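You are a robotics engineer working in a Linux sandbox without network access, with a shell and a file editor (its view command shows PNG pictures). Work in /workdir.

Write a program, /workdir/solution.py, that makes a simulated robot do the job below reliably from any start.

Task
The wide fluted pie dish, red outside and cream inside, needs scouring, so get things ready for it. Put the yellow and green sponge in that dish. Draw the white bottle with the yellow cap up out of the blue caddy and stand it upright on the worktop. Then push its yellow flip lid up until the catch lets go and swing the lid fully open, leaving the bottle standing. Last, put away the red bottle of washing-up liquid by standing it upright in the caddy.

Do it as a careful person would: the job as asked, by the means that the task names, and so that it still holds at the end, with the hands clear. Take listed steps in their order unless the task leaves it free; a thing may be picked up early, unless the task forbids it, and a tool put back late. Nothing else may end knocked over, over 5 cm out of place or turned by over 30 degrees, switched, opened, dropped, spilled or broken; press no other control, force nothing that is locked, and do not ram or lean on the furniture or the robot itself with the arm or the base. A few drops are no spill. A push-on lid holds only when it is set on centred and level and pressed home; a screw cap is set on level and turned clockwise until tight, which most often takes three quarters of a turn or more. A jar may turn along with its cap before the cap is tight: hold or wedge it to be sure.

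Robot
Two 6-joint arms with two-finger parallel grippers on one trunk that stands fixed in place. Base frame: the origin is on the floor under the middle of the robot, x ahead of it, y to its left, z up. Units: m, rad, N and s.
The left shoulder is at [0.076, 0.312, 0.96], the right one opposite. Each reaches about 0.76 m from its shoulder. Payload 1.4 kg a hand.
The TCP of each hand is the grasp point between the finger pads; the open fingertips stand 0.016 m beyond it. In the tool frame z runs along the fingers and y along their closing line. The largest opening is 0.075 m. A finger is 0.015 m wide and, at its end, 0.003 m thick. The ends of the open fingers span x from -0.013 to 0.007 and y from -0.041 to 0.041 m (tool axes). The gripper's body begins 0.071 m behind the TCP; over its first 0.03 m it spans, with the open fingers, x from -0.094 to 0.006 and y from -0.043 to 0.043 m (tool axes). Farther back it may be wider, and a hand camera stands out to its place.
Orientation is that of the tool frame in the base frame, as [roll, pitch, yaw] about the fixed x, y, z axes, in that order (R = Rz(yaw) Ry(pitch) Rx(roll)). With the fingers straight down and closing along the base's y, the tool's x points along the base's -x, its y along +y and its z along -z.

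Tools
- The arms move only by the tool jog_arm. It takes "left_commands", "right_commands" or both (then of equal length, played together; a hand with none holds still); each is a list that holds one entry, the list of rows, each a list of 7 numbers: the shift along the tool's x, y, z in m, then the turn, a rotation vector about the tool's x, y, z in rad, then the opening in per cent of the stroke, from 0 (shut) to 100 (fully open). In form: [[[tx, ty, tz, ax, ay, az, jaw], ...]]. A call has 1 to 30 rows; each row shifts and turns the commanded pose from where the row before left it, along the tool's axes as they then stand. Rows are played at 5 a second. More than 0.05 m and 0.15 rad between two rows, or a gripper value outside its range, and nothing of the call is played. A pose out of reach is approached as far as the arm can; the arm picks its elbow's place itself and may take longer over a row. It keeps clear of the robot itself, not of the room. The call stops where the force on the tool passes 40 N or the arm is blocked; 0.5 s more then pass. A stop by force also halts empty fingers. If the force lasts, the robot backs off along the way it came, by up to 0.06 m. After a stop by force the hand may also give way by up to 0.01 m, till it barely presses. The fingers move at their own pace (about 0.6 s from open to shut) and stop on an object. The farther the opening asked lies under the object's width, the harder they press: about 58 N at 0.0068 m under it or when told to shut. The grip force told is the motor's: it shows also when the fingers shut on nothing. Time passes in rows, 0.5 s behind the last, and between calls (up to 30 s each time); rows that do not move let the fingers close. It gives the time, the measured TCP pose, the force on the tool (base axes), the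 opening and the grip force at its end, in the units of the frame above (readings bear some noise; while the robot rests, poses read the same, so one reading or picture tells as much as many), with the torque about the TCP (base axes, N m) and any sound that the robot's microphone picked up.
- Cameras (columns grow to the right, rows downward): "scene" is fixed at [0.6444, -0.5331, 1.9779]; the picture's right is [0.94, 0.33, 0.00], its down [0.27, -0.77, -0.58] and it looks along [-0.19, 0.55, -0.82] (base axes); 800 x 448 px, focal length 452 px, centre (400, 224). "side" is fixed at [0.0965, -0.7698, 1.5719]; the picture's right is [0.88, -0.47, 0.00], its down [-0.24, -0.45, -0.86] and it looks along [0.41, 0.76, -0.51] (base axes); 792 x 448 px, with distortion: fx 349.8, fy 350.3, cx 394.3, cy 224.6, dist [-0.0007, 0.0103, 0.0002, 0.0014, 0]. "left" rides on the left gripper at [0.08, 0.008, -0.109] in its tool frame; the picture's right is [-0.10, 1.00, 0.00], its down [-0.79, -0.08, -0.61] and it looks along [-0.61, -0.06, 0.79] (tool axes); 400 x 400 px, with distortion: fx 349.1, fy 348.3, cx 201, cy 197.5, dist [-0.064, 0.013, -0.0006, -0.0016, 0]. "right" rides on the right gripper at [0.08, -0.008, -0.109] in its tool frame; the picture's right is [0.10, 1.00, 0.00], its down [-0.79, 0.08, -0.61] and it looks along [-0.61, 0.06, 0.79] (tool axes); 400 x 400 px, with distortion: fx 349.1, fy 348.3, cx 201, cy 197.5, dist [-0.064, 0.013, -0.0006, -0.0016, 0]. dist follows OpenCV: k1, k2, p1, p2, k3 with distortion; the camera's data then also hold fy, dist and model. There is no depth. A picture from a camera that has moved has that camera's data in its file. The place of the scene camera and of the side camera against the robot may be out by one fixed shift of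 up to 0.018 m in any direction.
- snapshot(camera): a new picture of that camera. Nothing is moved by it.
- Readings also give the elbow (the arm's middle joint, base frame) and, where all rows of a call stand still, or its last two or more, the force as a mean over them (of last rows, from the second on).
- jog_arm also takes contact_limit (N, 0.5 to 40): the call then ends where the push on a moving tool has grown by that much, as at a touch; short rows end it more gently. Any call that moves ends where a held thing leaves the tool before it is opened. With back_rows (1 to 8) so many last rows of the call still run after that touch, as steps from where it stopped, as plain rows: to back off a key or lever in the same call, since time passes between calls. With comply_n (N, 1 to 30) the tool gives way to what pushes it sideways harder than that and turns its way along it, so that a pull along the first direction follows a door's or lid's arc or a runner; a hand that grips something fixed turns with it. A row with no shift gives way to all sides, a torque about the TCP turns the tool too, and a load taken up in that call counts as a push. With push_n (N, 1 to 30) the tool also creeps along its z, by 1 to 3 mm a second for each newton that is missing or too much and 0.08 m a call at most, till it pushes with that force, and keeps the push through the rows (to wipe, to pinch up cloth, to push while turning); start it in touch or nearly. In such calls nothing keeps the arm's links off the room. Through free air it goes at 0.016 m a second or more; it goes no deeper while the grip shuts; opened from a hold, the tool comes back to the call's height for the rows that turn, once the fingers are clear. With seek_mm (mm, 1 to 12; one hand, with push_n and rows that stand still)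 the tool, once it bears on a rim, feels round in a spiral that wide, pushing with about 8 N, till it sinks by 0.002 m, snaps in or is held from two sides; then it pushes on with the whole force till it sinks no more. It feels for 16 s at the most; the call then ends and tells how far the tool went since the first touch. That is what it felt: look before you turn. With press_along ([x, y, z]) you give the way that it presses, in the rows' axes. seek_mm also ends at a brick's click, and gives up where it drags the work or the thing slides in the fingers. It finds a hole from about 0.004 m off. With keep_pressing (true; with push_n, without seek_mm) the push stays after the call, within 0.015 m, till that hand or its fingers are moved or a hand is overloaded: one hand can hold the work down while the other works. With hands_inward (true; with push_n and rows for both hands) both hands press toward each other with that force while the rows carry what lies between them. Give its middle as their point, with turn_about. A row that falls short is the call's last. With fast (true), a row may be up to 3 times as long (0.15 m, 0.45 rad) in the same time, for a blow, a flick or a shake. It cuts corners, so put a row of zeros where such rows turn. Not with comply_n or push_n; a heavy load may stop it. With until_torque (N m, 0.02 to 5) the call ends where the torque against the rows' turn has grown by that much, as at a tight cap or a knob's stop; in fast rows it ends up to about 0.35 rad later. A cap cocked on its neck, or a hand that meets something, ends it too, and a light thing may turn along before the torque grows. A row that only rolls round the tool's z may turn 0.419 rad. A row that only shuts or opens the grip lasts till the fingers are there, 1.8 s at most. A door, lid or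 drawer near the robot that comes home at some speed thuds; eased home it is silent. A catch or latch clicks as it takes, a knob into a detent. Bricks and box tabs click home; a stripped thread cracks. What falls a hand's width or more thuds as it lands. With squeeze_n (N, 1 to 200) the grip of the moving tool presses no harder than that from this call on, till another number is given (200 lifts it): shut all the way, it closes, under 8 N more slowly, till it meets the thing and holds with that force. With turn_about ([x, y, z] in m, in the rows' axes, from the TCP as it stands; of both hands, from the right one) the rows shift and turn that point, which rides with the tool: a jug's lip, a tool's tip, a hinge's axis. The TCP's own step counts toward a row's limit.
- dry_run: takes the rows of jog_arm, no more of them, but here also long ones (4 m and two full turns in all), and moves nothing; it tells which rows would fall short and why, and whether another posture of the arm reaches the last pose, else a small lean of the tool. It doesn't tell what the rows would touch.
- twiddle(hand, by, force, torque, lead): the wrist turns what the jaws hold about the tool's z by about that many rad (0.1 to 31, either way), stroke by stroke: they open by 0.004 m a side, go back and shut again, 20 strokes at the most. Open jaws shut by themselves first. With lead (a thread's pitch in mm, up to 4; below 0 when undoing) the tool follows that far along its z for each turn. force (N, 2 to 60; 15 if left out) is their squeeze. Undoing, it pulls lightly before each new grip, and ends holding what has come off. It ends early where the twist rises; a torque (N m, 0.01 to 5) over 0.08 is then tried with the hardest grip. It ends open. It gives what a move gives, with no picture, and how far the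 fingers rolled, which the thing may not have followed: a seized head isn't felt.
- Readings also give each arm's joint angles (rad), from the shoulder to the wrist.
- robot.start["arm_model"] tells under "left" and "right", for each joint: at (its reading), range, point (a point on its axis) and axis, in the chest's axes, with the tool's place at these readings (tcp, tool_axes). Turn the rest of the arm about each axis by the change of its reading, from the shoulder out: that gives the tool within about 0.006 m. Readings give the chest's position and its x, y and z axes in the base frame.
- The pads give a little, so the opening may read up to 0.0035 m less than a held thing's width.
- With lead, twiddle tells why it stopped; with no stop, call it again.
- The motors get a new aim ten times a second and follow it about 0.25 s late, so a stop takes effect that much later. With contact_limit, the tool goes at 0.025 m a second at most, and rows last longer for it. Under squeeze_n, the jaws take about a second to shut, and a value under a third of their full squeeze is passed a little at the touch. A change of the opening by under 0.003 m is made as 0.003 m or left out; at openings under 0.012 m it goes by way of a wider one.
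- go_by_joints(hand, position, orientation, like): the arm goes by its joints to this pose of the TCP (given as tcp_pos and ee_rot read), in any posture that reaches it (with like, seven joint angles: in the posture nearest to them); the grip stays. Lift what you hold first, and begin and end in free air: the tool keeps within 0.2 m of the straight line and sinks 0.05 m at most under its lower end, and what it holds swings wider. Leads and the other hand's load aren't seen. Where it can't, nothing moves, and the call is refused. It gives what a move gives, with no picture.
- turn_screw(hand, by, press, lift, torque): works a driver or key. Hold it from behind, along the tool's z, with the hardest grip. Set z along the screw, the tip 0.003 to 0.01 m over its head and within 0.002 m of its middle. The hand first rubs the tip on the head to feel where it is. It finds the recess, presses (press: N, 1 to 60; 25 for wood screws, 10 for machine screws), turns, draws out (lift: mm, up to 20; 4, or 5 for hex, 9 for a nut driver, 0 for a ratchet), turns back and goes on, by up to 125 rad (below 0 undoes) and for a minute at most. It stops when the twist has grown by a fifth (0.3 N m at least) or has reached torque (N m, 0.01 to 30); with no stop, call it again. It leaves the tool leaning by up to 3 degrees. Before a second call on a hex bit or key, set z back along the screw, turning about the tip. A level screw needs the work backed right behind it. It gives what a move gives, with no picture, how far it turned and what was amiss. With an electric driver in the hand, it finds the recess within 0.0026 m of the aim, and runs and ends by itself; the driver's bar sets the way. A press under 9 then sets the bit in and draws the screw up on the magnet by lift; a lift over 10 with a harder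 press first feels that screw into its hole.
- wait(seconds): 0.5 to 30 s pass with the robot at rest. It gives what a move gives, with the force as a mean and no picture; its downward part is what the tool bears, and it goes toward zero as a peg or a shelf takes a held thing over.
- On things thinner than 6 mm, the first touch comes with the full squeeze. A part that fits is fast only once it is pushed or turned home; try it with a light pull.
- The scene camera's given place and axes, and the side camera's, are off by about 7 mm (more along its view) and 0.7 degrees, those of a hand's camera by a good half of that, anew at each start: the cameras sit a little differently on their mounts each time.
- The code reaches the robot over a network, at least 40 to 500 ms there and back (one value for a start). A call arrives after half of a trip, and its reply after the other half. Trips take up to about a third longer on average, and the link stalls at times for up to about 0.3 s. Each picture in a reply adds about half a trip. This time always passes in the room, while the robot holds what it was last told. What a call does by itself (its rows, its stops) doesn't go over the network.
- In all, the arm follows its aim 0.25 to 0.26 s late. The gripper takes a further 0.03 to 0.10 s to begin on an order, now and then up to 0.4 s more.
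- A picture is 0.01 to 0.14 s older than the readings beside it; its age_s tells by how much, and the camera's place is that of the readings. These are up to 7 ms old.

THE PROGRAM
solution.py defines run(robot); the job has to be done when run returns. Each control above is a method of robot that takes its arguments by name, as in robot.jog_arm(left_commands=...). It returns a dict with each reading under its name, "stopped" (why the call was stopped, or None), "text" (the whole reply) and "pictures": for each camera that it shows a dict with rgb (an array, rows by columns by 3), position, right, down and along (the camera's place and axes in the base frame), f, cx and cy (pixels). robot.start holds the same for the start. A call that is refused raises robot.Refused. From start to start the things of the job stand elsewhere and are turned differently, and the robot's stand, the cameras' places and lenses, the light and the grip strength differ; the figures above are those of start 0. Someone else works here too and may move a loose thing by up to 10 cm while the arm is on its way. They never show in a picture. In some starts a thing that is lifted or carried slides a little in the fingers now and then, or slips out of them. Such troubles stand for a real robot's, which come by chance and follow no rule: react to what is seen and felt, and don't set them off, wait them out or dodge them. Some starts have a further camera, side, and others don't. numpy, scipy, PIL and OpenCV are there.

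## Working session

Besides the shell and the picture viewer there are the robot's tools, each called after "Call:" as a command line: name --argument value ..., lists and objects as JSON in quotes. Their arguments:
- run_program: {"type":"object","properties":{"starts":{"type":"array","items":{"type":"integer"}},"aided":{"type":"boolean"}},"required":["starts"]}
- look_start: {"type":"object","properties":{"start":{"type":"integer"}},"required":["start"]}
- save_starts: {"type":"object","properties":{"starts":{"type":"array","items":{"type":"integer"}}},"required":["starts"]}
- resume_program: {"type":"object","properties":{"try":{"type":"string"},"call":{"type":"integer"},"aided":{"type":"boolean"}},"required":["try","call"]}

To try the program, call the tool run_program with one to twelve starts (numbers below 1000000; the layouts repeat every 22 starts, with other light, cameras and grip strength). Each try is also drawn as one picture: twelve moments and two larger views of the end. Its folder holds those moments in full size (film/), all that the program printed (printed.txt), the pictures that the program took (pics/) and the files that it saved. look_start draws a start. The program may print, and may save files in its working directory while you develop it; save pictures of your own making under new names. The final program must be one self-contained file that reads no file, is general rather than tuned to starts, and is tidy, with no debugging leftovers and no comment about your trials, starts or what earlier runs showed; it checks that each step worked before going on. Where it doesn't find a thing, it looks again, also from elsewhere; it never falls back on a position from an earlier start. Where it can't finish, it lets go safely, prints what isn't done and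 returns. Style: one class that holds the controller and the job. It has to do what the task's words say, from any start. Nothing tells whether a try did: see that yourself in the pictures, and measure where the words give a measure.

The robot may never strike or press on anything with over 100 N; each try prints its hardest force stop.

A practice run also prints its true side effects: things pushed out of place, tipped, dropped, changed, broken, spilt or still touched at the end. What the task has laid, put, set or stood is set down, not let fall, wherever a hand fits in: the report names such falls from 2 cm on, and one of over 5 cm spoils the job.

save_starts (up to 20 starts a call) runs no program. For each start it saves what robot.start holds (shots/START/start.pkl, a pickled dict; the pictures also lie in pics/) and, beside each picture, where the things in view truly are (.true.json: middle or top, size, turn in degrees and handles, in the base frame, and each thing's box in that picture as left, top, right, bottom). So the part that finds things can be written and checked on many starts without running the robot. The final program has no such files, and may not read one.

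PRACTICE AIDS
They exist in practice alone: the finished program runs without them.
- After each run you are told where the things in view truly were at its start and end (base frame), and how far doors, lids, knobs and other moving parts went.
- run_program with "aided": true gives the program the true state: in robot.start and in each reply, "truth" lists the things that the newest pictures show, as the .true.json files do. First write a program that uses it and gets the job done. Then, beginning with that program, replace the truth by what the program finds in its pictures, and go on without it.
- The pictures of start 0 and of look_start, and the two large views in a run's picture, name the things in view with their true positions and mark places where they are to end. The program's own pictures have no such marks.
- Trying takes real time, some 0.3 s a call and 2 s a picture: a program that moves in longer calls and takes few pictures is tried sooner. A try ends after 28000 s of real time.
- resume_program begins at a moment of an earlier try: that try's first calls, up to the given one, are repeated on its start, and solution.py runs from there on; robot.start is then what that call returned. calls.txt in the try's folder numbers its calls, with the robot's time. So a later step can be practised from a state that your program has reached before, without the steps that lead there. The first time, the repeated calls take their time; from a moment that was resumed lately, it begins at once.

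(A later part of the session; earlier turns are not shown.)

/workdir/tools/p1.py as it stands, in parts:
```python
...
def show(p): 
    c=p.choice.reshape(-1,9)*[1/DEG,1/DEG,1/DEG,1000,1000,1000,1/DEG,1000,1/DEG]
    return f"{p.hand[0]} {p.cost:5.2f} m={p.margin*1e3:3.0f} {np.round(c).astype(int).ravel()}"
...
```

View /workdir/view/p.png

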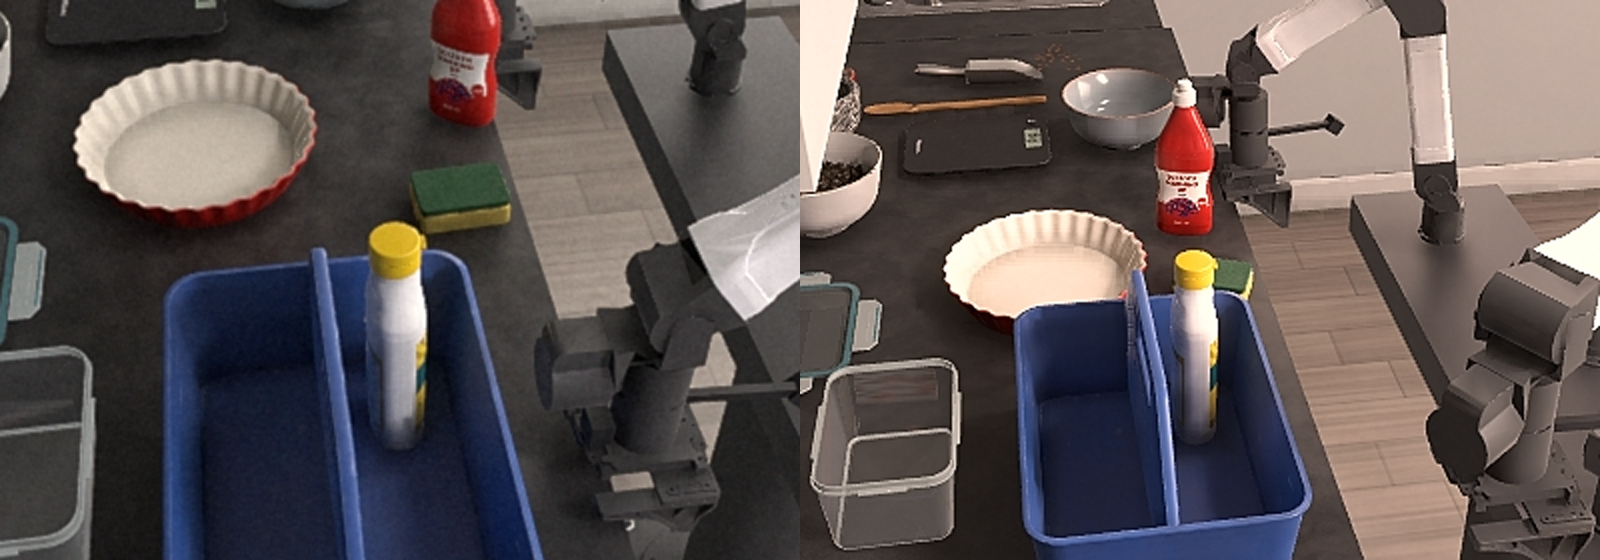

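Call:
run_program --starts '[3,34,4,14]' --aided true

```text
start 3: the program ran to its end; ended at 263 s after 129 calls; force stops 0; side effects: none; picture: runs/021_start3/film.png
truly, at the start (base frame, m): sponge middle [0.437, -0.038, 0.939]; pie dish middle [0.704, -0.153, 0.945], turned -156.0 degrees; cream cleaner middle [0.541, 0.226, 1.03], turned -90.0 degrees; main worktop top [0.74, -0.06, 0.923], turned -90.0 degrees; cream cleaner flip lid middle [0.541, 0.226, 1.137], turned to -0.0 degrees (shut 0.0, open 150.0); washing-up liquid middle [0.405, -0.201, 1.035], turned 142.0 degrees; carry caddy middle [0.6, 0.316, 1.028], turned -90.0 degrees; grey-blue bowl middle [0.55, -0.474, 0.965], turned -90.0 degrees; cutlery drawer middle [0.575, 0.499, 0.718], slid to 0.0 (shut 0.0, open 0.42)
truly, at the end (base frame, m): sponge middle [0.695, -0.161, 0.946]; pie dish middle [0.704, -0.153, 0.945], turned -156.0 degrees; cream cleaner middle [0.446, -0.157, 1.026], turned -83.0 degrees; main worktop top [0.74, -0.06, 0.923], turned -90.0 degrees; cream cleaner flip lid middle [0.485, -0.152, 1.137], turned to 150.0 degrees (shut 0.0, open 150.0); washing-up liquid middle [0.542, 0.216, 1.039], turned -108.0 degrees; carry caddy middle [0.6, 0.316, 1.028], turned -90.0 degrees; grey-blue bowl middle [0.55, -0.474, 0.965], turned -90.0 degrees
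truly, parts that move: cream cleaner flip lid turns from 0 (shut) to 150 (open) degrees: -0 at the start, -0 to 150 on the way, 150 at the end; cutlery drawer slides from 0 (shut) to 420 (open) mm: 0 at the start, 0 to 0 on the way, 0 at the end; front lid clip turns from 0 (shut) to 90 (open) degrees: 0 at the start, 0 to 0 on the way, 0 at the end; left lid clip turns from 0 (shut) to 90 (open) degrees: 0 at the start, 0 to 0 on the way, 0 at the end; right lid clip turns from 0 (shut) to 90 (open) degrees: 0 at the start, 0 to 0 on the way, 0 at the end; back lid clip turns from 0 (shut) to 90 (open) degrees: 0 at the start, 0 to 0 on the way, 0 at the end
     TRUE d(0.704,-0.153,0.923,-156) c(0.600,0.316,0.923,-90) w(0.446,-0.157,0.923,-83) r(0.592,0.041,0.964,-155) s(0.695,-0.161,0.930,-167) tilts [('washi', 1)] lid 150.0
  replan (('red bottle', 'left', 'caddy'),) [ 2.094  0.19   0.     0.     0.099 -0.063  0.075  0.     0.506] margin 30 cost 0.41
[118] 242.2 L set_down>travel>swing p=(532,208,1273) hp=29,10 e=(1,2,2) 0.4d aim=(-1,5,33) w=4.8 gap=29.9
  follow off 14 offset (9,12,-4)
[119] survey ['red bottle'] unsure ['red bottle'] w(0.442,-0.147,0.923,-82)(-4,10) r(0.536,0.203,0.923,78)(2,-1) c(0.595,0.313,0.923,-90)(-5,-3) d(0.698,-0.149,0.923,-90)(-6,4) s(0.689,-0.159,0.931,11)(-6,2)
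      TRUE d(0.704,-0.153,0.923,-156) c(0.600,0.316,0.923,-90) w(0.446,-0.157,0.923,-83) r(0.534,0.204,1.079,-107) s(0.695,-0.161,0.930,-167) tilts [('washi', 5)] lid 150.0
  replan (('red bottle', 'left', 'caddy'),) [-0.102 -0.115  0.     0.     0.099 -0.063  0.058  0.     0.506] margin 30 cost 0.40
[120] 246.6 L set_down>travel>swing p=(531,223,1269) hp=30,12 e=(1,2,-2) 0.6d aim=(-1,4,36) w=4.9 gap=29.9
  follow off 1 offset (8,11,-4)
[121] survey [] unsure ['red bottle'] w(0.442,-0.147,0.923,-82)(-4,10) r(0.531,0.217,0.923,78)(0,-2) c(0.595,0.313,0.923,-90)(-5,-3) d(0.698,-0.149,0.923,-90)(-6,4) s(0.689,-0.159,0.931,11)(-6,2)
      TRUE d(0.704,-0.153,0.923,-156) c(0.600,0.316,0.923,-90) w(0.446,-0.157,0.923,-83) r(0.531,0.219,1.076,-107) s(0.695,-0.161,0.930,-167) tilts [('washi', 3)] lid 150.0
[122] 249.4 L set_down>line p=(536,222,1211) hp=29,14 e=(2,-1,-9) 1.4d aim=(-4,5,45) w=4.9 gap=29.9
[123] 251.8 L set_down>line p=(540,225,1138) hp=29,15 e=(1,-1,-6) 1.0d aim=(1,4,44) w=4.9 gap=29.9
[124] 254.3 L set_down>line p=(540,227,1119) hp=29,13 e=(-0,0,16) 2.3d aim=(3,1,8) w=4.9 gap=29.9
[125] 255.9 L set_down>line p=(543,225,1118) hp=29,15 e=(2,-1,-0) 0.6d aim=(0,1,-1) w=4.9 gap=29.9
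[126] 257.4 L jaws (0.075,) gap=74.7 force=0.1 e=(2,-1,-1)
[127] 259.8 L set_down>let_go>line p=(465,182,1140) hp=29,15 e=(1,-3,-3) 0.5d aim=(-2,2,8) w=0.0 gap=74.7
[128] 262.6 L set_down>let_go>park>travel>swing p=(279,297,1182) hp=-0,29 e=(-1,-3,2) 1.3d aim=(-1,3,-3) w=0.0 gap=74.7
[129] survey  unsure [] w(0.442,-0.147,0.923,-82)(-4,10) r(0.536,0.209,0.927,82)(-6,-7) c(0.595,0.313,0.923,-90)(-5,-3) d(0.696,-0.149,0.923,-90)(-8,4) s(0.689,-0.159,0.931,12)(-6,2)
      TRUE d(0.704,-0.153,0.923,-156) c(0.600,0.316,0.923,-90) w(0.446,-0.157,0.923,-83) r(0.542,0.216,0.927,-108) s(0.695,-0.161,0.930,-167) tilts [] lid 150.0
The job is done.

start 34: the program ran to its end; ended at 48 s after 20 calls; force stops 0; side effects: none; picture: runs/021_start34/film.png
truly, at the start (base frame, m): sponge middle [0.441, -0.105, 0.939]; pie dish middle [0.652, -0.14, 0.945], turned -174.0 degrees; cream cleaner middle [0.505, 0.15, 1.03], turned -90.0 degrees; main worktop top [0.74, -0.16, 0.923], turned -90.0 degrees; cream cleaner flip lid middle [0.505, 0.15, 1.137], turned to -0.0 degrees (shut 0.0, open 150.0); washing-up liquid middle [0.454, -0.269, 1.035], turned 164.0 degrees; carry caddy middle [0.564, 0.24, 1.028], turned -90.0 degrees; grey-blue bowl middle [0.514, -0.55, 0.965], turned -90.0 degrees
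truly, at the end (base frame, m): sponge middle [0.441, -0.105, 0.939]; pie dish middle [0.652, -0.14, 0.945], turned -174.0 degrees; cream cleaner middle [0.505, 0.15, 1.03], turned -90.0 degrees; main worktop top [0.74, -0.16, 0.923], turned -90.0 degrees; cream cleaner flip lid middle [0.505, 0.15, 1.137], turned to -0.0 degrees (shut 0.0, open 150.0); washing-up liquid middle [0.454, -0.269, 1.035], turned 164.0 degrees; carry caddy middle [0.564, 0.24, 1.028], turned -90.0 degrees; grey-blue bowl middle [0.514, -0.55, 0.965], turned -90.0 degrees
truly, parts that move: cream cleaner flip lid turns from 0 (shut) to 150 (open) degrees: -0 at the start, -0 to -0 on the way, -0 at the end; cutlery drawer slides from 0 (shut) to 420 (open) mm: 0 at the start, 0 to 0 on the way, 0 at the end
m=(-0,1,4) w=0.0 gap=74.9
Trouble: a pose is out of reach of the right arm
[9] 25.7 R jaws (0.075,) gap=74.9 force=0.0 e=(-1,-1,0)
[10] 27.2 L jaws (0.075,) gap=74.9 force=0.1 e=(-2,-0,4)
[11] survey  unsure ['sponge'] w(0.499,0.121,0.923,-90)(-6,-29) r(0.446,-0.300,0.923,149)(-8,-31) c(0.561,0.220,0.923,-91)(-3,-20) d(0.653,-0.177,0.923,-90)(1,-37)
      TRUE d(0.652,-0.140,0.923,-174) c(0.564,0.240,0.923,-90) w(0.505,0.150,0.927,-90) r(0.454,-0.269,0.923,164) s(0.441,-0.105,0.923,159) tilts [] lid -0.0
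[11] 27.2 R take_stock>look_for>travel>swing p=(279,-301,1180) hp=-0,30 e=(-1,-1,1) 0.3d aim=(-0,1,4) w=0.0 gap=74.9
Trouble: a pose is out of reach of the right arm
[12] 33.2 R jaws (0.075,) gap=74.9 force=0.1 e=(-1,-1,1)
[13] 34.7 L jaws (0.075,) gap=74.9 force=0.0 e=(-2,-0,4)
[14] survey  unsure ['sponge'] w(0.499,0.121,0.923,-90)(-6,-29) r(0.446,-0.299,0.923,157)(-8,-30) c(0.560,0.220,0.923,-91)(-4,-20) d(0.653,-0.177,0.923,-90)(1,-37)
      TRUE d(0.652,-0.140,0.923,-174) c(0.564,0.240,0.923,-90) w(0.505,0.150,0.927,-90) r(0.454,-0.269,0.923,164) s(0.441,-0.105,0.923,159) tilts [] lid -0.0
[14] 34.7 R take_stock>look_for>travel>swing p=(279,-301,1181) hp=-0,30 e=(-1,-1,1) 0.4d aim=(-0,1,3) w=0.0 gap=74.9
Trouble: a pose is out of reach of the right arm
[15] 39.4 R jaws (0.075,) gap=74.9 force=0.0 e=(-1,-1,1)
[16] 40.9 L jaws (0.075,) gap=74.9 force=0.2 e=(-2,-0,4)
[17] survey  unsure ['sponge'] w(0.499,0.121,0.923,-90)(-6,-29) r(0.446,-0.299,0.923,162)(-8,-30) c(0.561,0.220,0.923,-91)(-3,-20) d(0.653,-0.177,0.923,-90)(1,-37)
      TRUE d(0.652,-0.140,0.923,-174) c(0.564,0.240,0.923,-90) w(0.505,0.150,0.927,-90) r(0.454,-0.269,0.923,164) s(0.441,-0.105,0.923,159) tilts [] lid -0.0
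[17] 40.9 R take_stock>look_for>travel>swing p=(279,-301,1181) hp=-0,30 e=(-1,-1,1) 0.5d aim=(-0,1,3) w=0.0 gap=74.9
Trouble: a pose is out of reach of the right arm
[18] 45.3 R jaws (0.075,) gap=74.9 force=0.1 e=(-1,-1,1)
[19] 46.8 L jaws (0.075,) gap=74.9 force=0.0 e=(-2,-0,4)
[20] survey  unsure ['sponge'] w(0.499,0.121,0.923,-90)(-6,-29) r(0.446,-0.300,0.923,329)(-8,-31) c(0.561,0.220,0.923,-91)(-3,-20) d(0.653,-0.177,0.923,-90)(1,-37)
      TRUE d(0.652,-0.140,0.923,-174) c(0.564,0.240,0.923,-90) w(0.505,0.150,0.927,-90) r(0.454,-0.269,0.923,164) s(0.441,-0.105,0.923,159) tilts [] lid -0.0
[20] 46.8 R take_stock>look_for>travel>swing p=(279,-301,1181) hp=-0,30 e=(-1,-1,1) 0.4d aim=(-0,1,3) w=0.0 gap=74.9
Trouble: a pose is out of reach of the right arm
too many troubles

start 4: the program ran to its end; ended at 236 s after 98 calls; force stops 0; side effects: none; picture: runs/021_start4/film.png
truly, at the start (base frame, m): sponge middle [0.447, 0.02, 0.939]; pie dish middle [0.672, -0.093, 0.945], turned -162.0 degrees; cream cleaner middle [0.493, 0.2, 1.03], turned -90.0 degrees; main worktop top [0.74, -0.11, 0.923], turned -90.0 degrees; cream cleaner flip lid middle [0.493, 0.2, 1.137], turned to -0.0 degrees (shut 0.0, open 150.0); washing-up liquid middle [0.417, -0.193, 1.035], turned -167.0 degrees; carry caddy middle [0.552, 0.29, 1.028], turned -90.0 degrees; grey-blue bowl middle [0.502, -0.5, 0.965], turned -90.0 degrees
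truly, at the end (base frame, m): sponge middle [0.657, -0.076, 0.946]; pie dish middle [0.672, -0.093, 0.945], turned -162.0 degrees; cream cleaner middle [0.439, 0.019, 1.026], turned -53.0 degrees; main worktop top [0.74, -0.11, 0.923], turned -90.0 degrees; cream cleaner flip lid middle [0.47, 0.043, 1.137], turned to 150.0 degrees (shut 0.0, open 150.0); washing-up liquid middle [0.493, 0.19, 1.039], turned -102.0 degrees; carry caddy middle [0.552, 0.29, 1.028], turned -90.0 degrees; grey-blue bowl middle [0.502, -0.5, 0.965], turned -90.0 degrees
truly, parts that move: cream cleaner flip lid turns from 0 (shut) to 150 (open) degrees: -0 at the start, -0 to 150 on the way, 150 at the end; cutlery drawer slides from 0 (shut) to 420 (open) mm: 0 at the start, 0 to 0 on the way, 0 at the end; front lid clip turns from 0 (shut) to 90 (open) degrees: 0 at the start, 0 to 0 on the way, 0 at the end; right lid clip turns from 0 (shut) to 90 (open) degrees: 0 at the start, 0 to 0 on the way, 0 at the end; left lid clip turns from 0 (shut) to 90 (open) degrees: 0 at the start, 0 to 0 on the way, 0 at the end; back lid clip turns from 0 (shut) to 90 (open) degrees: 0 at the start, 0 to 0 on the way, 0 at the end
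.931,165)(12,-3)
      TRUE d(0.672,-0.093,0.923,-162) c(0.552,0.290,0.923,-90) w(0.439,0.019,0.923,-53) r(0.416,-0.197,0.969,-168) s(0.657,-0.076,0.930,166) tilts [('washi', 1)] lid 150.0
  replan (('red bottle', 'left', 'caddy'),) [ 2.094  0.152  0.     0.     0.099 -0.063  0.003  0.     0.187] margin 34 cost 0.33
[87] 213.8 L set_down>travel>swing p=(484,187,1290) hp=11,14 e=(1,0,1) 0.3d aim=(1,4,31) w=5.2 gap=28.4
  follow off 22 offset (4,-7,17)
[88] survey ['red bottle'] unsure ['red bottle'] w(0.449,0.016,0.923,-54)(10,-3) r(0.480,0.194,0.923,78)(6,3) c(0.563,0.288,0.923,-90)(11,-2) d(0.690,-0.097,0.923,-90)(18,-4) s(0.669,-0.079,0.931,165)(12,-3)
      TRUE d(0.672,-0.093,0.923,-162) c(0.552,0.290,0.923,-90) w(0.439,0.019,0.923,-53) r(0.474,0.191,1.075,-102) s(0.657,-0.076,0.930,166) tilts [('washi', 4)] lid 150.0
  replan (('red bottle', 'left', 'caddy'),) [-0.349 -0.14   0.     0.     0.099 -0.063  0.02   0.     0.187] margin 33 cost 0.33
[89] 218.5 L set_down>travel>swing p=(503,180,1289) hp=11,13 e=(2,-0,-2) 0.5d aim=(-2,4,41) w=5.1 gap=28.4
  follow off 1 offset (5,-6,17)
[90] survey [] unsure ['red bottle'] w(0.449,0.016,0.923,-54)(10,-3) r(0.502,0.186,0.923,78)(8,3) c(0.563,0.288,0.923,-90)(11,-2) d(0.690,-0.097,0.923,-90)(18,-4) s(0.669,-0.079,0.931,165)(12,-3)
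      TRUE d(0.672,-0.093,0.923,-162) c(0.552,0.290,0.923,-90) w(0.439,0.019,0.923,-53) r(0.494,0.183,1.072,-102) s(0.657,-0.076,0.930,166) tilts [('washi', 4)] lid 150.0
[91] 221.8 L set_down>line p=(505,180,1237) hp=12,14 e=(2,-1,-3) 0.6d aim=(-4,5,43) w=5.1 gap=28.4
[92] 224.4 L set_down>line p=(505,179,1161) hp=12,15 e=(1,-2,-3) 0.7d aim=(0,5,44) w=5.1 gap=28.4
[93] 227.1 L set_down>line p=(505,182,1141) hp=12,12 e=(0,1,17) 3.0d aim=(1,1,6) w=5.1 gap=28.4
[94] 228.9 L set_down>line p=(507,180,1140) hp=11,14 e=(2,-1,-1) 0.6d aim=(-0,2,1) w=5.1 gap=28.4
[95] 230.5 L jaws (0.075,) gap=75.0 force=0.1 e=(1,-0,-2)
[96] 233.1 L set_down>let_go>line p=(419,163,1160) hp=12,15 e=(0,-1,-3) 0.9d aim=(-3,2,-1) w=0.0 gap=75.0
[97] 235.9 L set_down>let_go>park>travel>swing p=(278,299,1184) hp=0,29 e=(-2,-1,4) 0.7d aim=(-2,2,2) w=0.0 gap=75.0
[98] survey  unsure [] w(0.449,0.016,0.923,-54)(10,-3) r(0.502,0.187,0.927,79)(9,-3) c(0.563,0.288,0.923,-90)(11,-2) d(0.690,-0.097,0.923,-90)(18,-4) s(0.669,-0.079,0.931,165)(12,-3)
      TRUE d(0.672,-0.093,0.923,-162) c(0.552,0.290,0.923,-90) w(0.439,0.019,0.923,-53) r(0.493,0.190,0.927,-102) s(0.657,-0.076,0.930,166) tilts [] lid 150.0
The job is done.

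start 14: the program ran to its end; ended at 357 s after 152 calls; force stops 0; side effects: washing up liquid tipped; washing up liquid was dropped, not set down; picture: runs/021_start14/film.png
truly, at the start (base frame, m): sponge middle [0.403, -0.041, 0.939]; pie dish middle [0.696, -0.283, 0.945], turned 12.0 degrees; cream cleaner middle [0.541, 0.095, 1.03], turned -90.0 degrees; main worktop top [0.74, -0.16, 0.923], turned -90.0 degrees; cream cleaner flip lid middle [0.541, 0.095, 1.137], turned to -0.0 degrees (shut 0.0, open 150.0); washing-up liquid middle [0.397, -0.287, 1.035], turned -70.0 degrees; carry caddy middle [0.6, 0.185, 1.028], turned -90.0 degrees; grey-blue bowl middle [0.55, -0.605, 0.965], turned -90.0 degrees; cutlery drawer middle [0.575, 0.399, 0.718], slid to 0.0 (shut 0.0, open 0.42)
truly, at the end (base frame, m): sponge middle [0.677, -0.278, 0.946]; pie dish middle [0.697, -0.284, 0.945], turned 12.0 degrees; cream cleaner middle [0.415, -0.163, 1.026], turned -107.0 degrees; main worktop top [0.74, -0.16, 0.923], turned -90.0 degrees; cream cleaner flip lid middle [0.453, -0.174, 1.137], turned to 150.0 degrees (shut 0.0, open 150.0); washing-up liquid middle [0.464, -0.218, 0.948], turned 160.0 degrees; carry caddy middle [0.6, 0.185, 1.028], turned -90.0 degrees
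truly, parts that move: cream cleaner flip lid turns from 0 (shut) to 150 (open) degrees: -0 at the start, -0 to 150 on the way, 150 at the end; cutlery drawer slides from 0 (shut) to 420 (open) mm: 0 at the start, 0 to 0 on the way, 0 at the end; front lid clip turns from 0 (shut) to 90 (open) degrees: 0 at the start, 0 to 0 on the way, 0 at the end; right lid clip turns from 0 (shut) to 90 (open) degrees: 0 at the start, 0 to 0 on the way, 0 at the end; left lid clip turns from 0 (shut) to 90 (open) degrees: 0 at the start, 0 to 0 on the way, 0 at the end; back lid clip turns from 0 (shut) to 90 (open) degrees: 0 at the start, 0 to 0 on the way, 0 at the end
r>let_go>park>travel>swing p=(276,301,1181) hp=0,30 e=(-4,1,1) 0.6d aim=(-1,1,-4) w=0.0 gap=74.5
[142] survey  unsure [] w(0.458,-0.178,0.923,-66)(43,-15) r(0.460,-0.042,0.923,61)(-4,176) c(0.600,0.191,0.923,-90)(-0,6) d(0.695,-0.271,0.923,-90)(-2,13) s(0.674,-0.265,0.931,-1)(-3,13)
      TRUE d(0.697,-0.284,0.923,12) c(0.600,0.185,0.923,-90) w(0.415,-0.163,0.923,-107) r(0.464,-0.218,0.921,160) s(0.677,-0.278,0.930,-179) tilts [('washi', 90)] lid 150.0
Next: stand the red bottle in the caddy
  plan (('red bottle', 'left', 'caddy'),) [-0.791  0.262  0.     0.    -0.099 -0.063  0.013  0.    -0.077] margin 33 cost 0.32
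[143] 341.8 L pick_up>close_in>travel>swing p=(400,6,1149) hp=-46,15 e=(-1,-5,-2) 0.8d aim=(0,0,-6) w=0.0 gap=74.5
[144] sight L red bottle (0.466,-0.116,0.894,60) reach 0.06 lean [ 2.2 -3.9] sup 0.24  offset (4,-12,7) vs true (2,102,-27) 80
Trouble: the left camera does not show the red bottle where it should be
[145] 344.4 R jaws (0.075,) gap=74.5 force=0.0 e=(-5,-0,-1)
[146] 345.7 L jaws (0.075,) gap=74.5 force=0.0 e=(-1,-5,-2)
[147] 348.0 L recover>let_go>line p=(339,75,1175) hp=-45,15 e=(-0,2,2) 0.2d aim=(-2,2,-4) w=0.0 gap=74.5
[148] 350.4 L recover>let_go>park>travel>swing p=(280,299,1185) hp=0,29 e=(0,-1,5) 1.0d aim=(-3,2,2) w=0.0 gap=74.5
[149] survey  unsure ['red bottle'] w(0.459,-0.178,0.923,-66)(44,-15) r(0.460,-0.042,0.923,61)(-4,176) c(0.600,0.191,0.923,-90)(-0,6) d(0.695,-0.271,0.923,-90)(-2,13) s(0.674,-0.265,0.931,-2)(-3,13)
      TRUE d(0.697,-0.284,0.923,12) c(0.600,0.185,0.923,-90) w(0.415,-0.163,0.923,-107) r(0.464,-0.218,0.921,160) s(0.677,-0.278,0.930,-179) tilts [('washi', 90)] lid 150.0
[149] 350.4 R take_stock>look_for>travel>swing p=(275,-300,1179) hp=0,30 e=(-5,-0,-1) 0.2d aim=(-4,-1,-1) w=0.0 gap=74.5
Trouble: a pose is out of reach of the right arm
[150] 355.3 R jaws (0.075,) gap=74.5 force=0.1 e=(-5,-0,-1)
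[151] 356.8 L jaws (0.075,) gap=74.5 force=0.0 e=(0,-1,5)
[152] survey  unsure ['red bottle'] w(0.459,-0.178,0.923,-66)(44,-15) r(0.460,-0.042,0.923,61)(-4,176) c(0.600,0.191,0.923,-90)(-0,6) d(0.695,-0.271,0.923,-90)(-2,13) s(0.674,-0.264,0.931,-3)(-3,14)
      TRUE d(0.697,-0.284,0.923,12) c(0.600,0.185,0.923,-90) w(0.415,-0.163,0.923,-107) r(0.464,-0.218,0.921,160) s(0.677,-0.278,0.930,-179) tilts [('washi', 90)] lid 150.0
[152] 356.8 R take_stock>look_for>travel>swing p=(275,-300,1179) hp=0,30 e=(-5,-0,-1) 0.2d aim=(-4,-1,-1) w=0.0 gap=74.5
Trouble: a pose is out of reach of the right arm
too many troubles
```

```bash
cd /workdir; cat > tools/show.sh <<'E'
#!/bin/bash
# show.sh RUN LO HI : printed lines between two call numbers
awk -v lo=$2 -v hi=$3 'match($0,/^\[[0-9]+\]/){n=substr($0,2,RLENGTH-2)+0} n>=lo&&n<=hi' /workdir/runs/$1*/printed.txt | cut -c1-${4:-200}
E
chmod +x tools/show.sh; tools/show.sh 021_start14 98 141; grep -n -E "Trouble|calib|!!" runs/021_*/printed.txt | cut -c1-200
```

```text
[98] 236.3 L open_lid>close_in>travel>swing p=(387,-37,1060) hp=-68,3 e=(1,-2,-2) 0.2d aim=(-2,0,-4) w=0.0 gap=74.9
[99] sight L white bottle (0.436,-0.160,0.929,-67) reach 0.06 lean [ 0.8 -3.4] sup 0.81  offset (-0,-9,6) vs true (-1,0,6) -1
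[100] 238.9 L open_lid>close_in>line p=(405,-82,1065) hp=-66,3 e=(2,1,1) 0.3d aim=(1,-2,-1) w=0.0 gap=74.9
[101] sight L white bottle (0.438,-0.160,0.929,-67) reach 0.025 lean [ 0.7 -3.3] sup 0.80  offset (1,-9,6) vs true (1,0,6) -1
[102] 242.3 L open_lid>close_in>line p=(438,-151,1060) hp=-66,3 e=(3,2,1) 0.6d aim=(-1,-3,-2) w=0.0 gap=74.9
[103] 243.8 L jaws (0, 200) gap=45.5 force=53.6 e=(2,1,1)
[104] 245.5 R jaws (0,) gap=0.0 force=41.6 e=(-1,2,-1)
[105] 249.5 R open_lid>travel>swing p=(354,-198,1125) hp=37,-0 e=(6,-0,-2) 0.6d aim=(-5,-2,-5) w=0.0 gap=0.0
[106] sight R white bottle (0.450,-0.161,0.916,-69) reach 0.05 lean [0.7 3.3] sup 0.96  offset (14,-10,-7) vs true (11,-1,-7) -3
[107] 252.6 R open_lid>pop_lid>line p=(406,-179,1119) hp=37,0 e=(-0,3,4) 0.5d aim=(-1,-1,1) w=0.0 gap=0.0
[108] 253.8 R open_lid>pop_lid>settle p=(406,-182,1119) hp=37,-1 e=(-0,-0,4) 0.6d aim=(-3,-2,-8) w=0.0 gap=0.0
[109] 254.9 R open_lid>pop_lid>settle p=(408,-181,1116) hp=37,-0 e=(2,1,1) 0.2d aim=(-5,-1,-7) w=0.0 gap=0.0
[110] sight R white bottle (0.451,-0.159,0.917,-68) reach 0.012 lean [0.4 2.9] sup 1.00  offset (15,-8,-6) vs true (12,1,-6) -2
[111] 257.6 R open_lid>pop_lid>line p=(420,-176,1117) hp=37,0 e=(-0,-1,1) 0.1d aim=(-1,0,0) w=0.0 gap=0.0
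[112] 262.6 R open_lid>pop_lid p=(413,-172,1190) hp=39,-12 e=(-8,2,68) 14.9d aim=(-4,-1,4) w=0.0 gap=0.0
[113] 264.1 R open_lid>pop_lid>line p=(390,-193,1187) hp=39,-13 e=(4,1,-2) 0.7d aim=(-5,-3,-4) w=0.0 gap=0.0
[114] 266.2 R open_lid>line p=(388,-188,1132) hp=38,-1 e=(1,1,5) 1.9d aim=(-4,-1,-7) w=0.0 gap=0.0
[115] sight R white bottle (0.454,-0.158,0.916,-67) reach 0.012 lean [0.2 3.1] sup 0.89 lid 50/44.2 offset (18,-7,-7) vs true (13,1,-7) -1
[116] 270.5 R open_lid>swing_lid>line p=(420,-174,1146) hp=38,11 e=(-3,-1,4) 0.7d aim=(-1,-0,-3) w=0.0 gap=0.0
[117] 275.1 R open_lid>swing_lid p=(480,-147,1146) hp=38,24 e=(-4,-1,12) 1.1d aim=(-1,-1,-18) w=0.0 gap=0.0
[118] 277.2 R open_lid>swing_lid>line p=(455,-162,1172) hp=38,26 e=(4,-1,-6) 1.4d aim=(-6,-2,2) w=0.0 gap=0.0
[119] 279.5 R open_lid>swing_lid>line p=(406,-182,1154) hp=38,1 e=(2,1,-3) 0.8d aim=(-6,-2,-3) w=0.0 gap=0.0
[120] 281.0 R open_lid>line p=(389,-187,1126) hp=38,0 e=(-1,1,-0) 0.4d aim=(-5,-3,-4) w=0.0 gap=0.0
[121] sight R white bottle (0.454,-0.159,0.917,-66) reach 0.012 lean [0.1 4. ] sup 0.94 lid 150/150.0 offset (18,-8,-6) vs true (13,-0,-6) 0
[122] 283.9 R open_lid>line p=(363,-201,1136) hp=38,-0 e=(0,1,-0) 0.3d aim=(-5,-2,-6) w=0.0 gap=0.0
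[123] 287.9 R open_lid>park>travel>swing p=(276,-300,1177) hp=-0,30 e=(-4,-0,-3) 0.2d aim=(-5,-1,1) w=0.0 gap=0.0
[124] 289.8 R jaws (0.075,) gap=74.5 force=0.0 e=(-5,-0,-3)
[125] 291.3 L jaws (0.075,) gap=74.9 force=0.0 e=(3,1,1)
[126] 293.7 L open_lid>let_go>line p=(402,-69,1060) hp=-67,3 e=(3,0,-4) 0.7d aim=(-2,3,6) w=0.0 gap=74.9
[127] 297.6 L open_lid>let_go>park>travel>swing p=(279,300,1182) hp=1,29 e=(-1,-0,3) 1.4d aim=(-3,3,3) w=0.0 gap=74.9
[128] survey  unsure [] w(0.438,-0.149,0.923,-66)(-1,11) r(0.552,-0.098,0.923,-7)(-2,10) c(0.600,0.191,0.923,-90)(-0,6) d(0.695,-0.271,0.923,-90)(-1,12) s(0.668,-0.261,0.931,-2)(-6,15)
      TRUE d(0.696,-0.283,0.923,12) c(0.600,0.185,0.923,-90) w(0.439,-0.160,0.923,-66) r(0.554,-0.108,0.923,-5) s(0.674,-0.276,0.930,-179) tilts [] lid 150.0
Next: stand the red bottle in the caddy
  plan (('red bottle', 'left', 'caddy'),) [-0.92   0.245  0.     0.    -0.1   -0.064  0.047  0.     0.528] margin 9 cost 1.26
[129] 313.3 L pick_up>close_in>travel>swing p=(495,-32,1146) hp=-53,14 e=(-2,2,-2) 0.4d aim=(4,-3,3) w=0.0 gap=74.9
[130] sight L red bottle (0.554,-0.108,0.929,-8) reach 0.06 lean [ 1.  -2.6] sup 0.86  offset (2,-11,6) vs true (-0,-0,6) -3
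[131] 316.4 L pick_up>close_in>line p=(528,-75,1139) hp=-53,14 e=(1,-1,3) 0.7d aim=(0,-1,-4) w=0.0 gap=74.9
[132] sight L red bottle (0.556,-0.110,0.930,-8) reach 0.025 lean [ 1.2 -2.3] sup 0.79  offset (4,-12,7) vs true (2,-2,7) -3
[133] 319.5 L pick_up>close_in>line p=(557,-111,1127) hp=-53,14 e=(0,-1,1) 0.8d aim=(0,-0,-4) w=0.0 gap=74.9
[134] 321.3 L jaws (0, 200) gap=29.7 force=53.8 e=(1,-1,1)
[135] 323.4 L pick_up>line p=(558,-112,1147) hp=-52,14 e=(1,-2,-3) 0.3d aim=(-1,-0,62) w=0.0 gap=29.7
  !!stopped 136 stopped in row 4 (left hand): the held thing left the tool; the commanded pose is now the measured one
[137] 326.5 L pick_up>line p=(555,-108,1234) hp=-52,4 e=(0,0,-0) 0.0d aim=(-0,-0,0) w=4.8 gap=0.0
Trouble: the left arm stopped: stopped in row 4 (left hand): the held thing left the tool; the commanded pose is now the measured one
[138] 327.8 R jaws (0.075,) gap=74.5 force=0.0 e=(-5,-0,-1)
[139] 329.6 L jaws (0.075,) gap=74.5 force=0.0 e=(0,0,-1)
[140] 331.9 L recover>let_go>line p=(501,-36,1239) hp=-51,5 e=(2,2,-2) 0.4d aim=(-3,3,6) w=0.0 gap=74.5
[141] 334.9 L recover>let_go>park>travel>swing p=(276,301,1181) hp=0,30 e=(-4,1,1) 0.6d aim=(-1,1,-4) w=0.0 gap=74.5
runs/021_start14/printed.txt:1:  calib left False (0,0,0,0,0,0)
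runs/021_start14/printed.txt:2:  calib right True (-5,-1,-1,1,-1,2)
runs/021_start14/printed.txt:5:  calib left True (4,2,2,-0,-0,2)
runs/021_start14/printed.txt:25:  !!stopped 19 stopped in row 4 (right hand): the held thing left the tool; the commanded pose is now the measured one
runs/021_start14/printed.txt:27:Trouble: the right arm stopped: stopped in row 4 (right hand): the held thing left the tool; the commanded pose is now the measured one
runs/021_start14/printed.txt:96:  !!stopped 72 stopped in row 7 (left hand): the held thing left the tool; the commanded pose is now the measured one
runs/021_start14/printed.txt:98:Trouble: the left arm stopped: stopped in row 7 (left hand): the held thing left the tool; the commanded pose is now the measured one
runs/021_start14/printed.txt:173:  !!stopped 136 stopped in row 4 (left hand): the held thing left the tool; the commanded pose is now the measured one
runs/021_start14/printed.txt:175:Trouble: the left arm stopped: stopped in row 4 (left hand): the held thing left the tool; the commanded pose is now the measured one
runs/021_start14/printed.txt:186:Trouble: the left camera does not show the red bottle where it should be
runs/021_start14/printed.txt:194:Trouble: a pose is out of reach of the right arm
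runs/021_start14/printed.txt:200:Trouble: a pose is out of reach of the right arm
runs/021_start3/printed.txt:1:  calib left True (9,2,-3,-1,1,2)
runs/021_start3/printed.txt:2:  calib right True (1,-3,-8,-1,1,2)
runs/021_start34/printed.txt:1:  calib left True (2,2,3,-1,1,2)
runs/021_start34/printed.txt:2:  calib right True (3,-3,-5,-1,1,2)
runs/021_start34/printed.txt:10:Trouble: a pose is out of reach of the right arm
runs/021_start34/printed.txt:16:Trouble: a pose is out of reach of the right arm
runs/021_start34/printed.txt:22:Trouble: a pose is out of reach of the right arm
runs/021_start34/printed.txt:28:Trouble: a pose is out of reach of the right arm
runs/021_start34/printed.txt:34:Trouble: a pose is out of reach of the right arm
runs/021_start34/printed.txt:40:Trouble: a pose is out of reach of the right arm
runs/021_start4/printed.txt:1:  calib left True (-0,3,-1,-0,0,2)
runs/021_start4/printed.txt:2:  calib right True (-0,-1,-7,0,-0,2)
```

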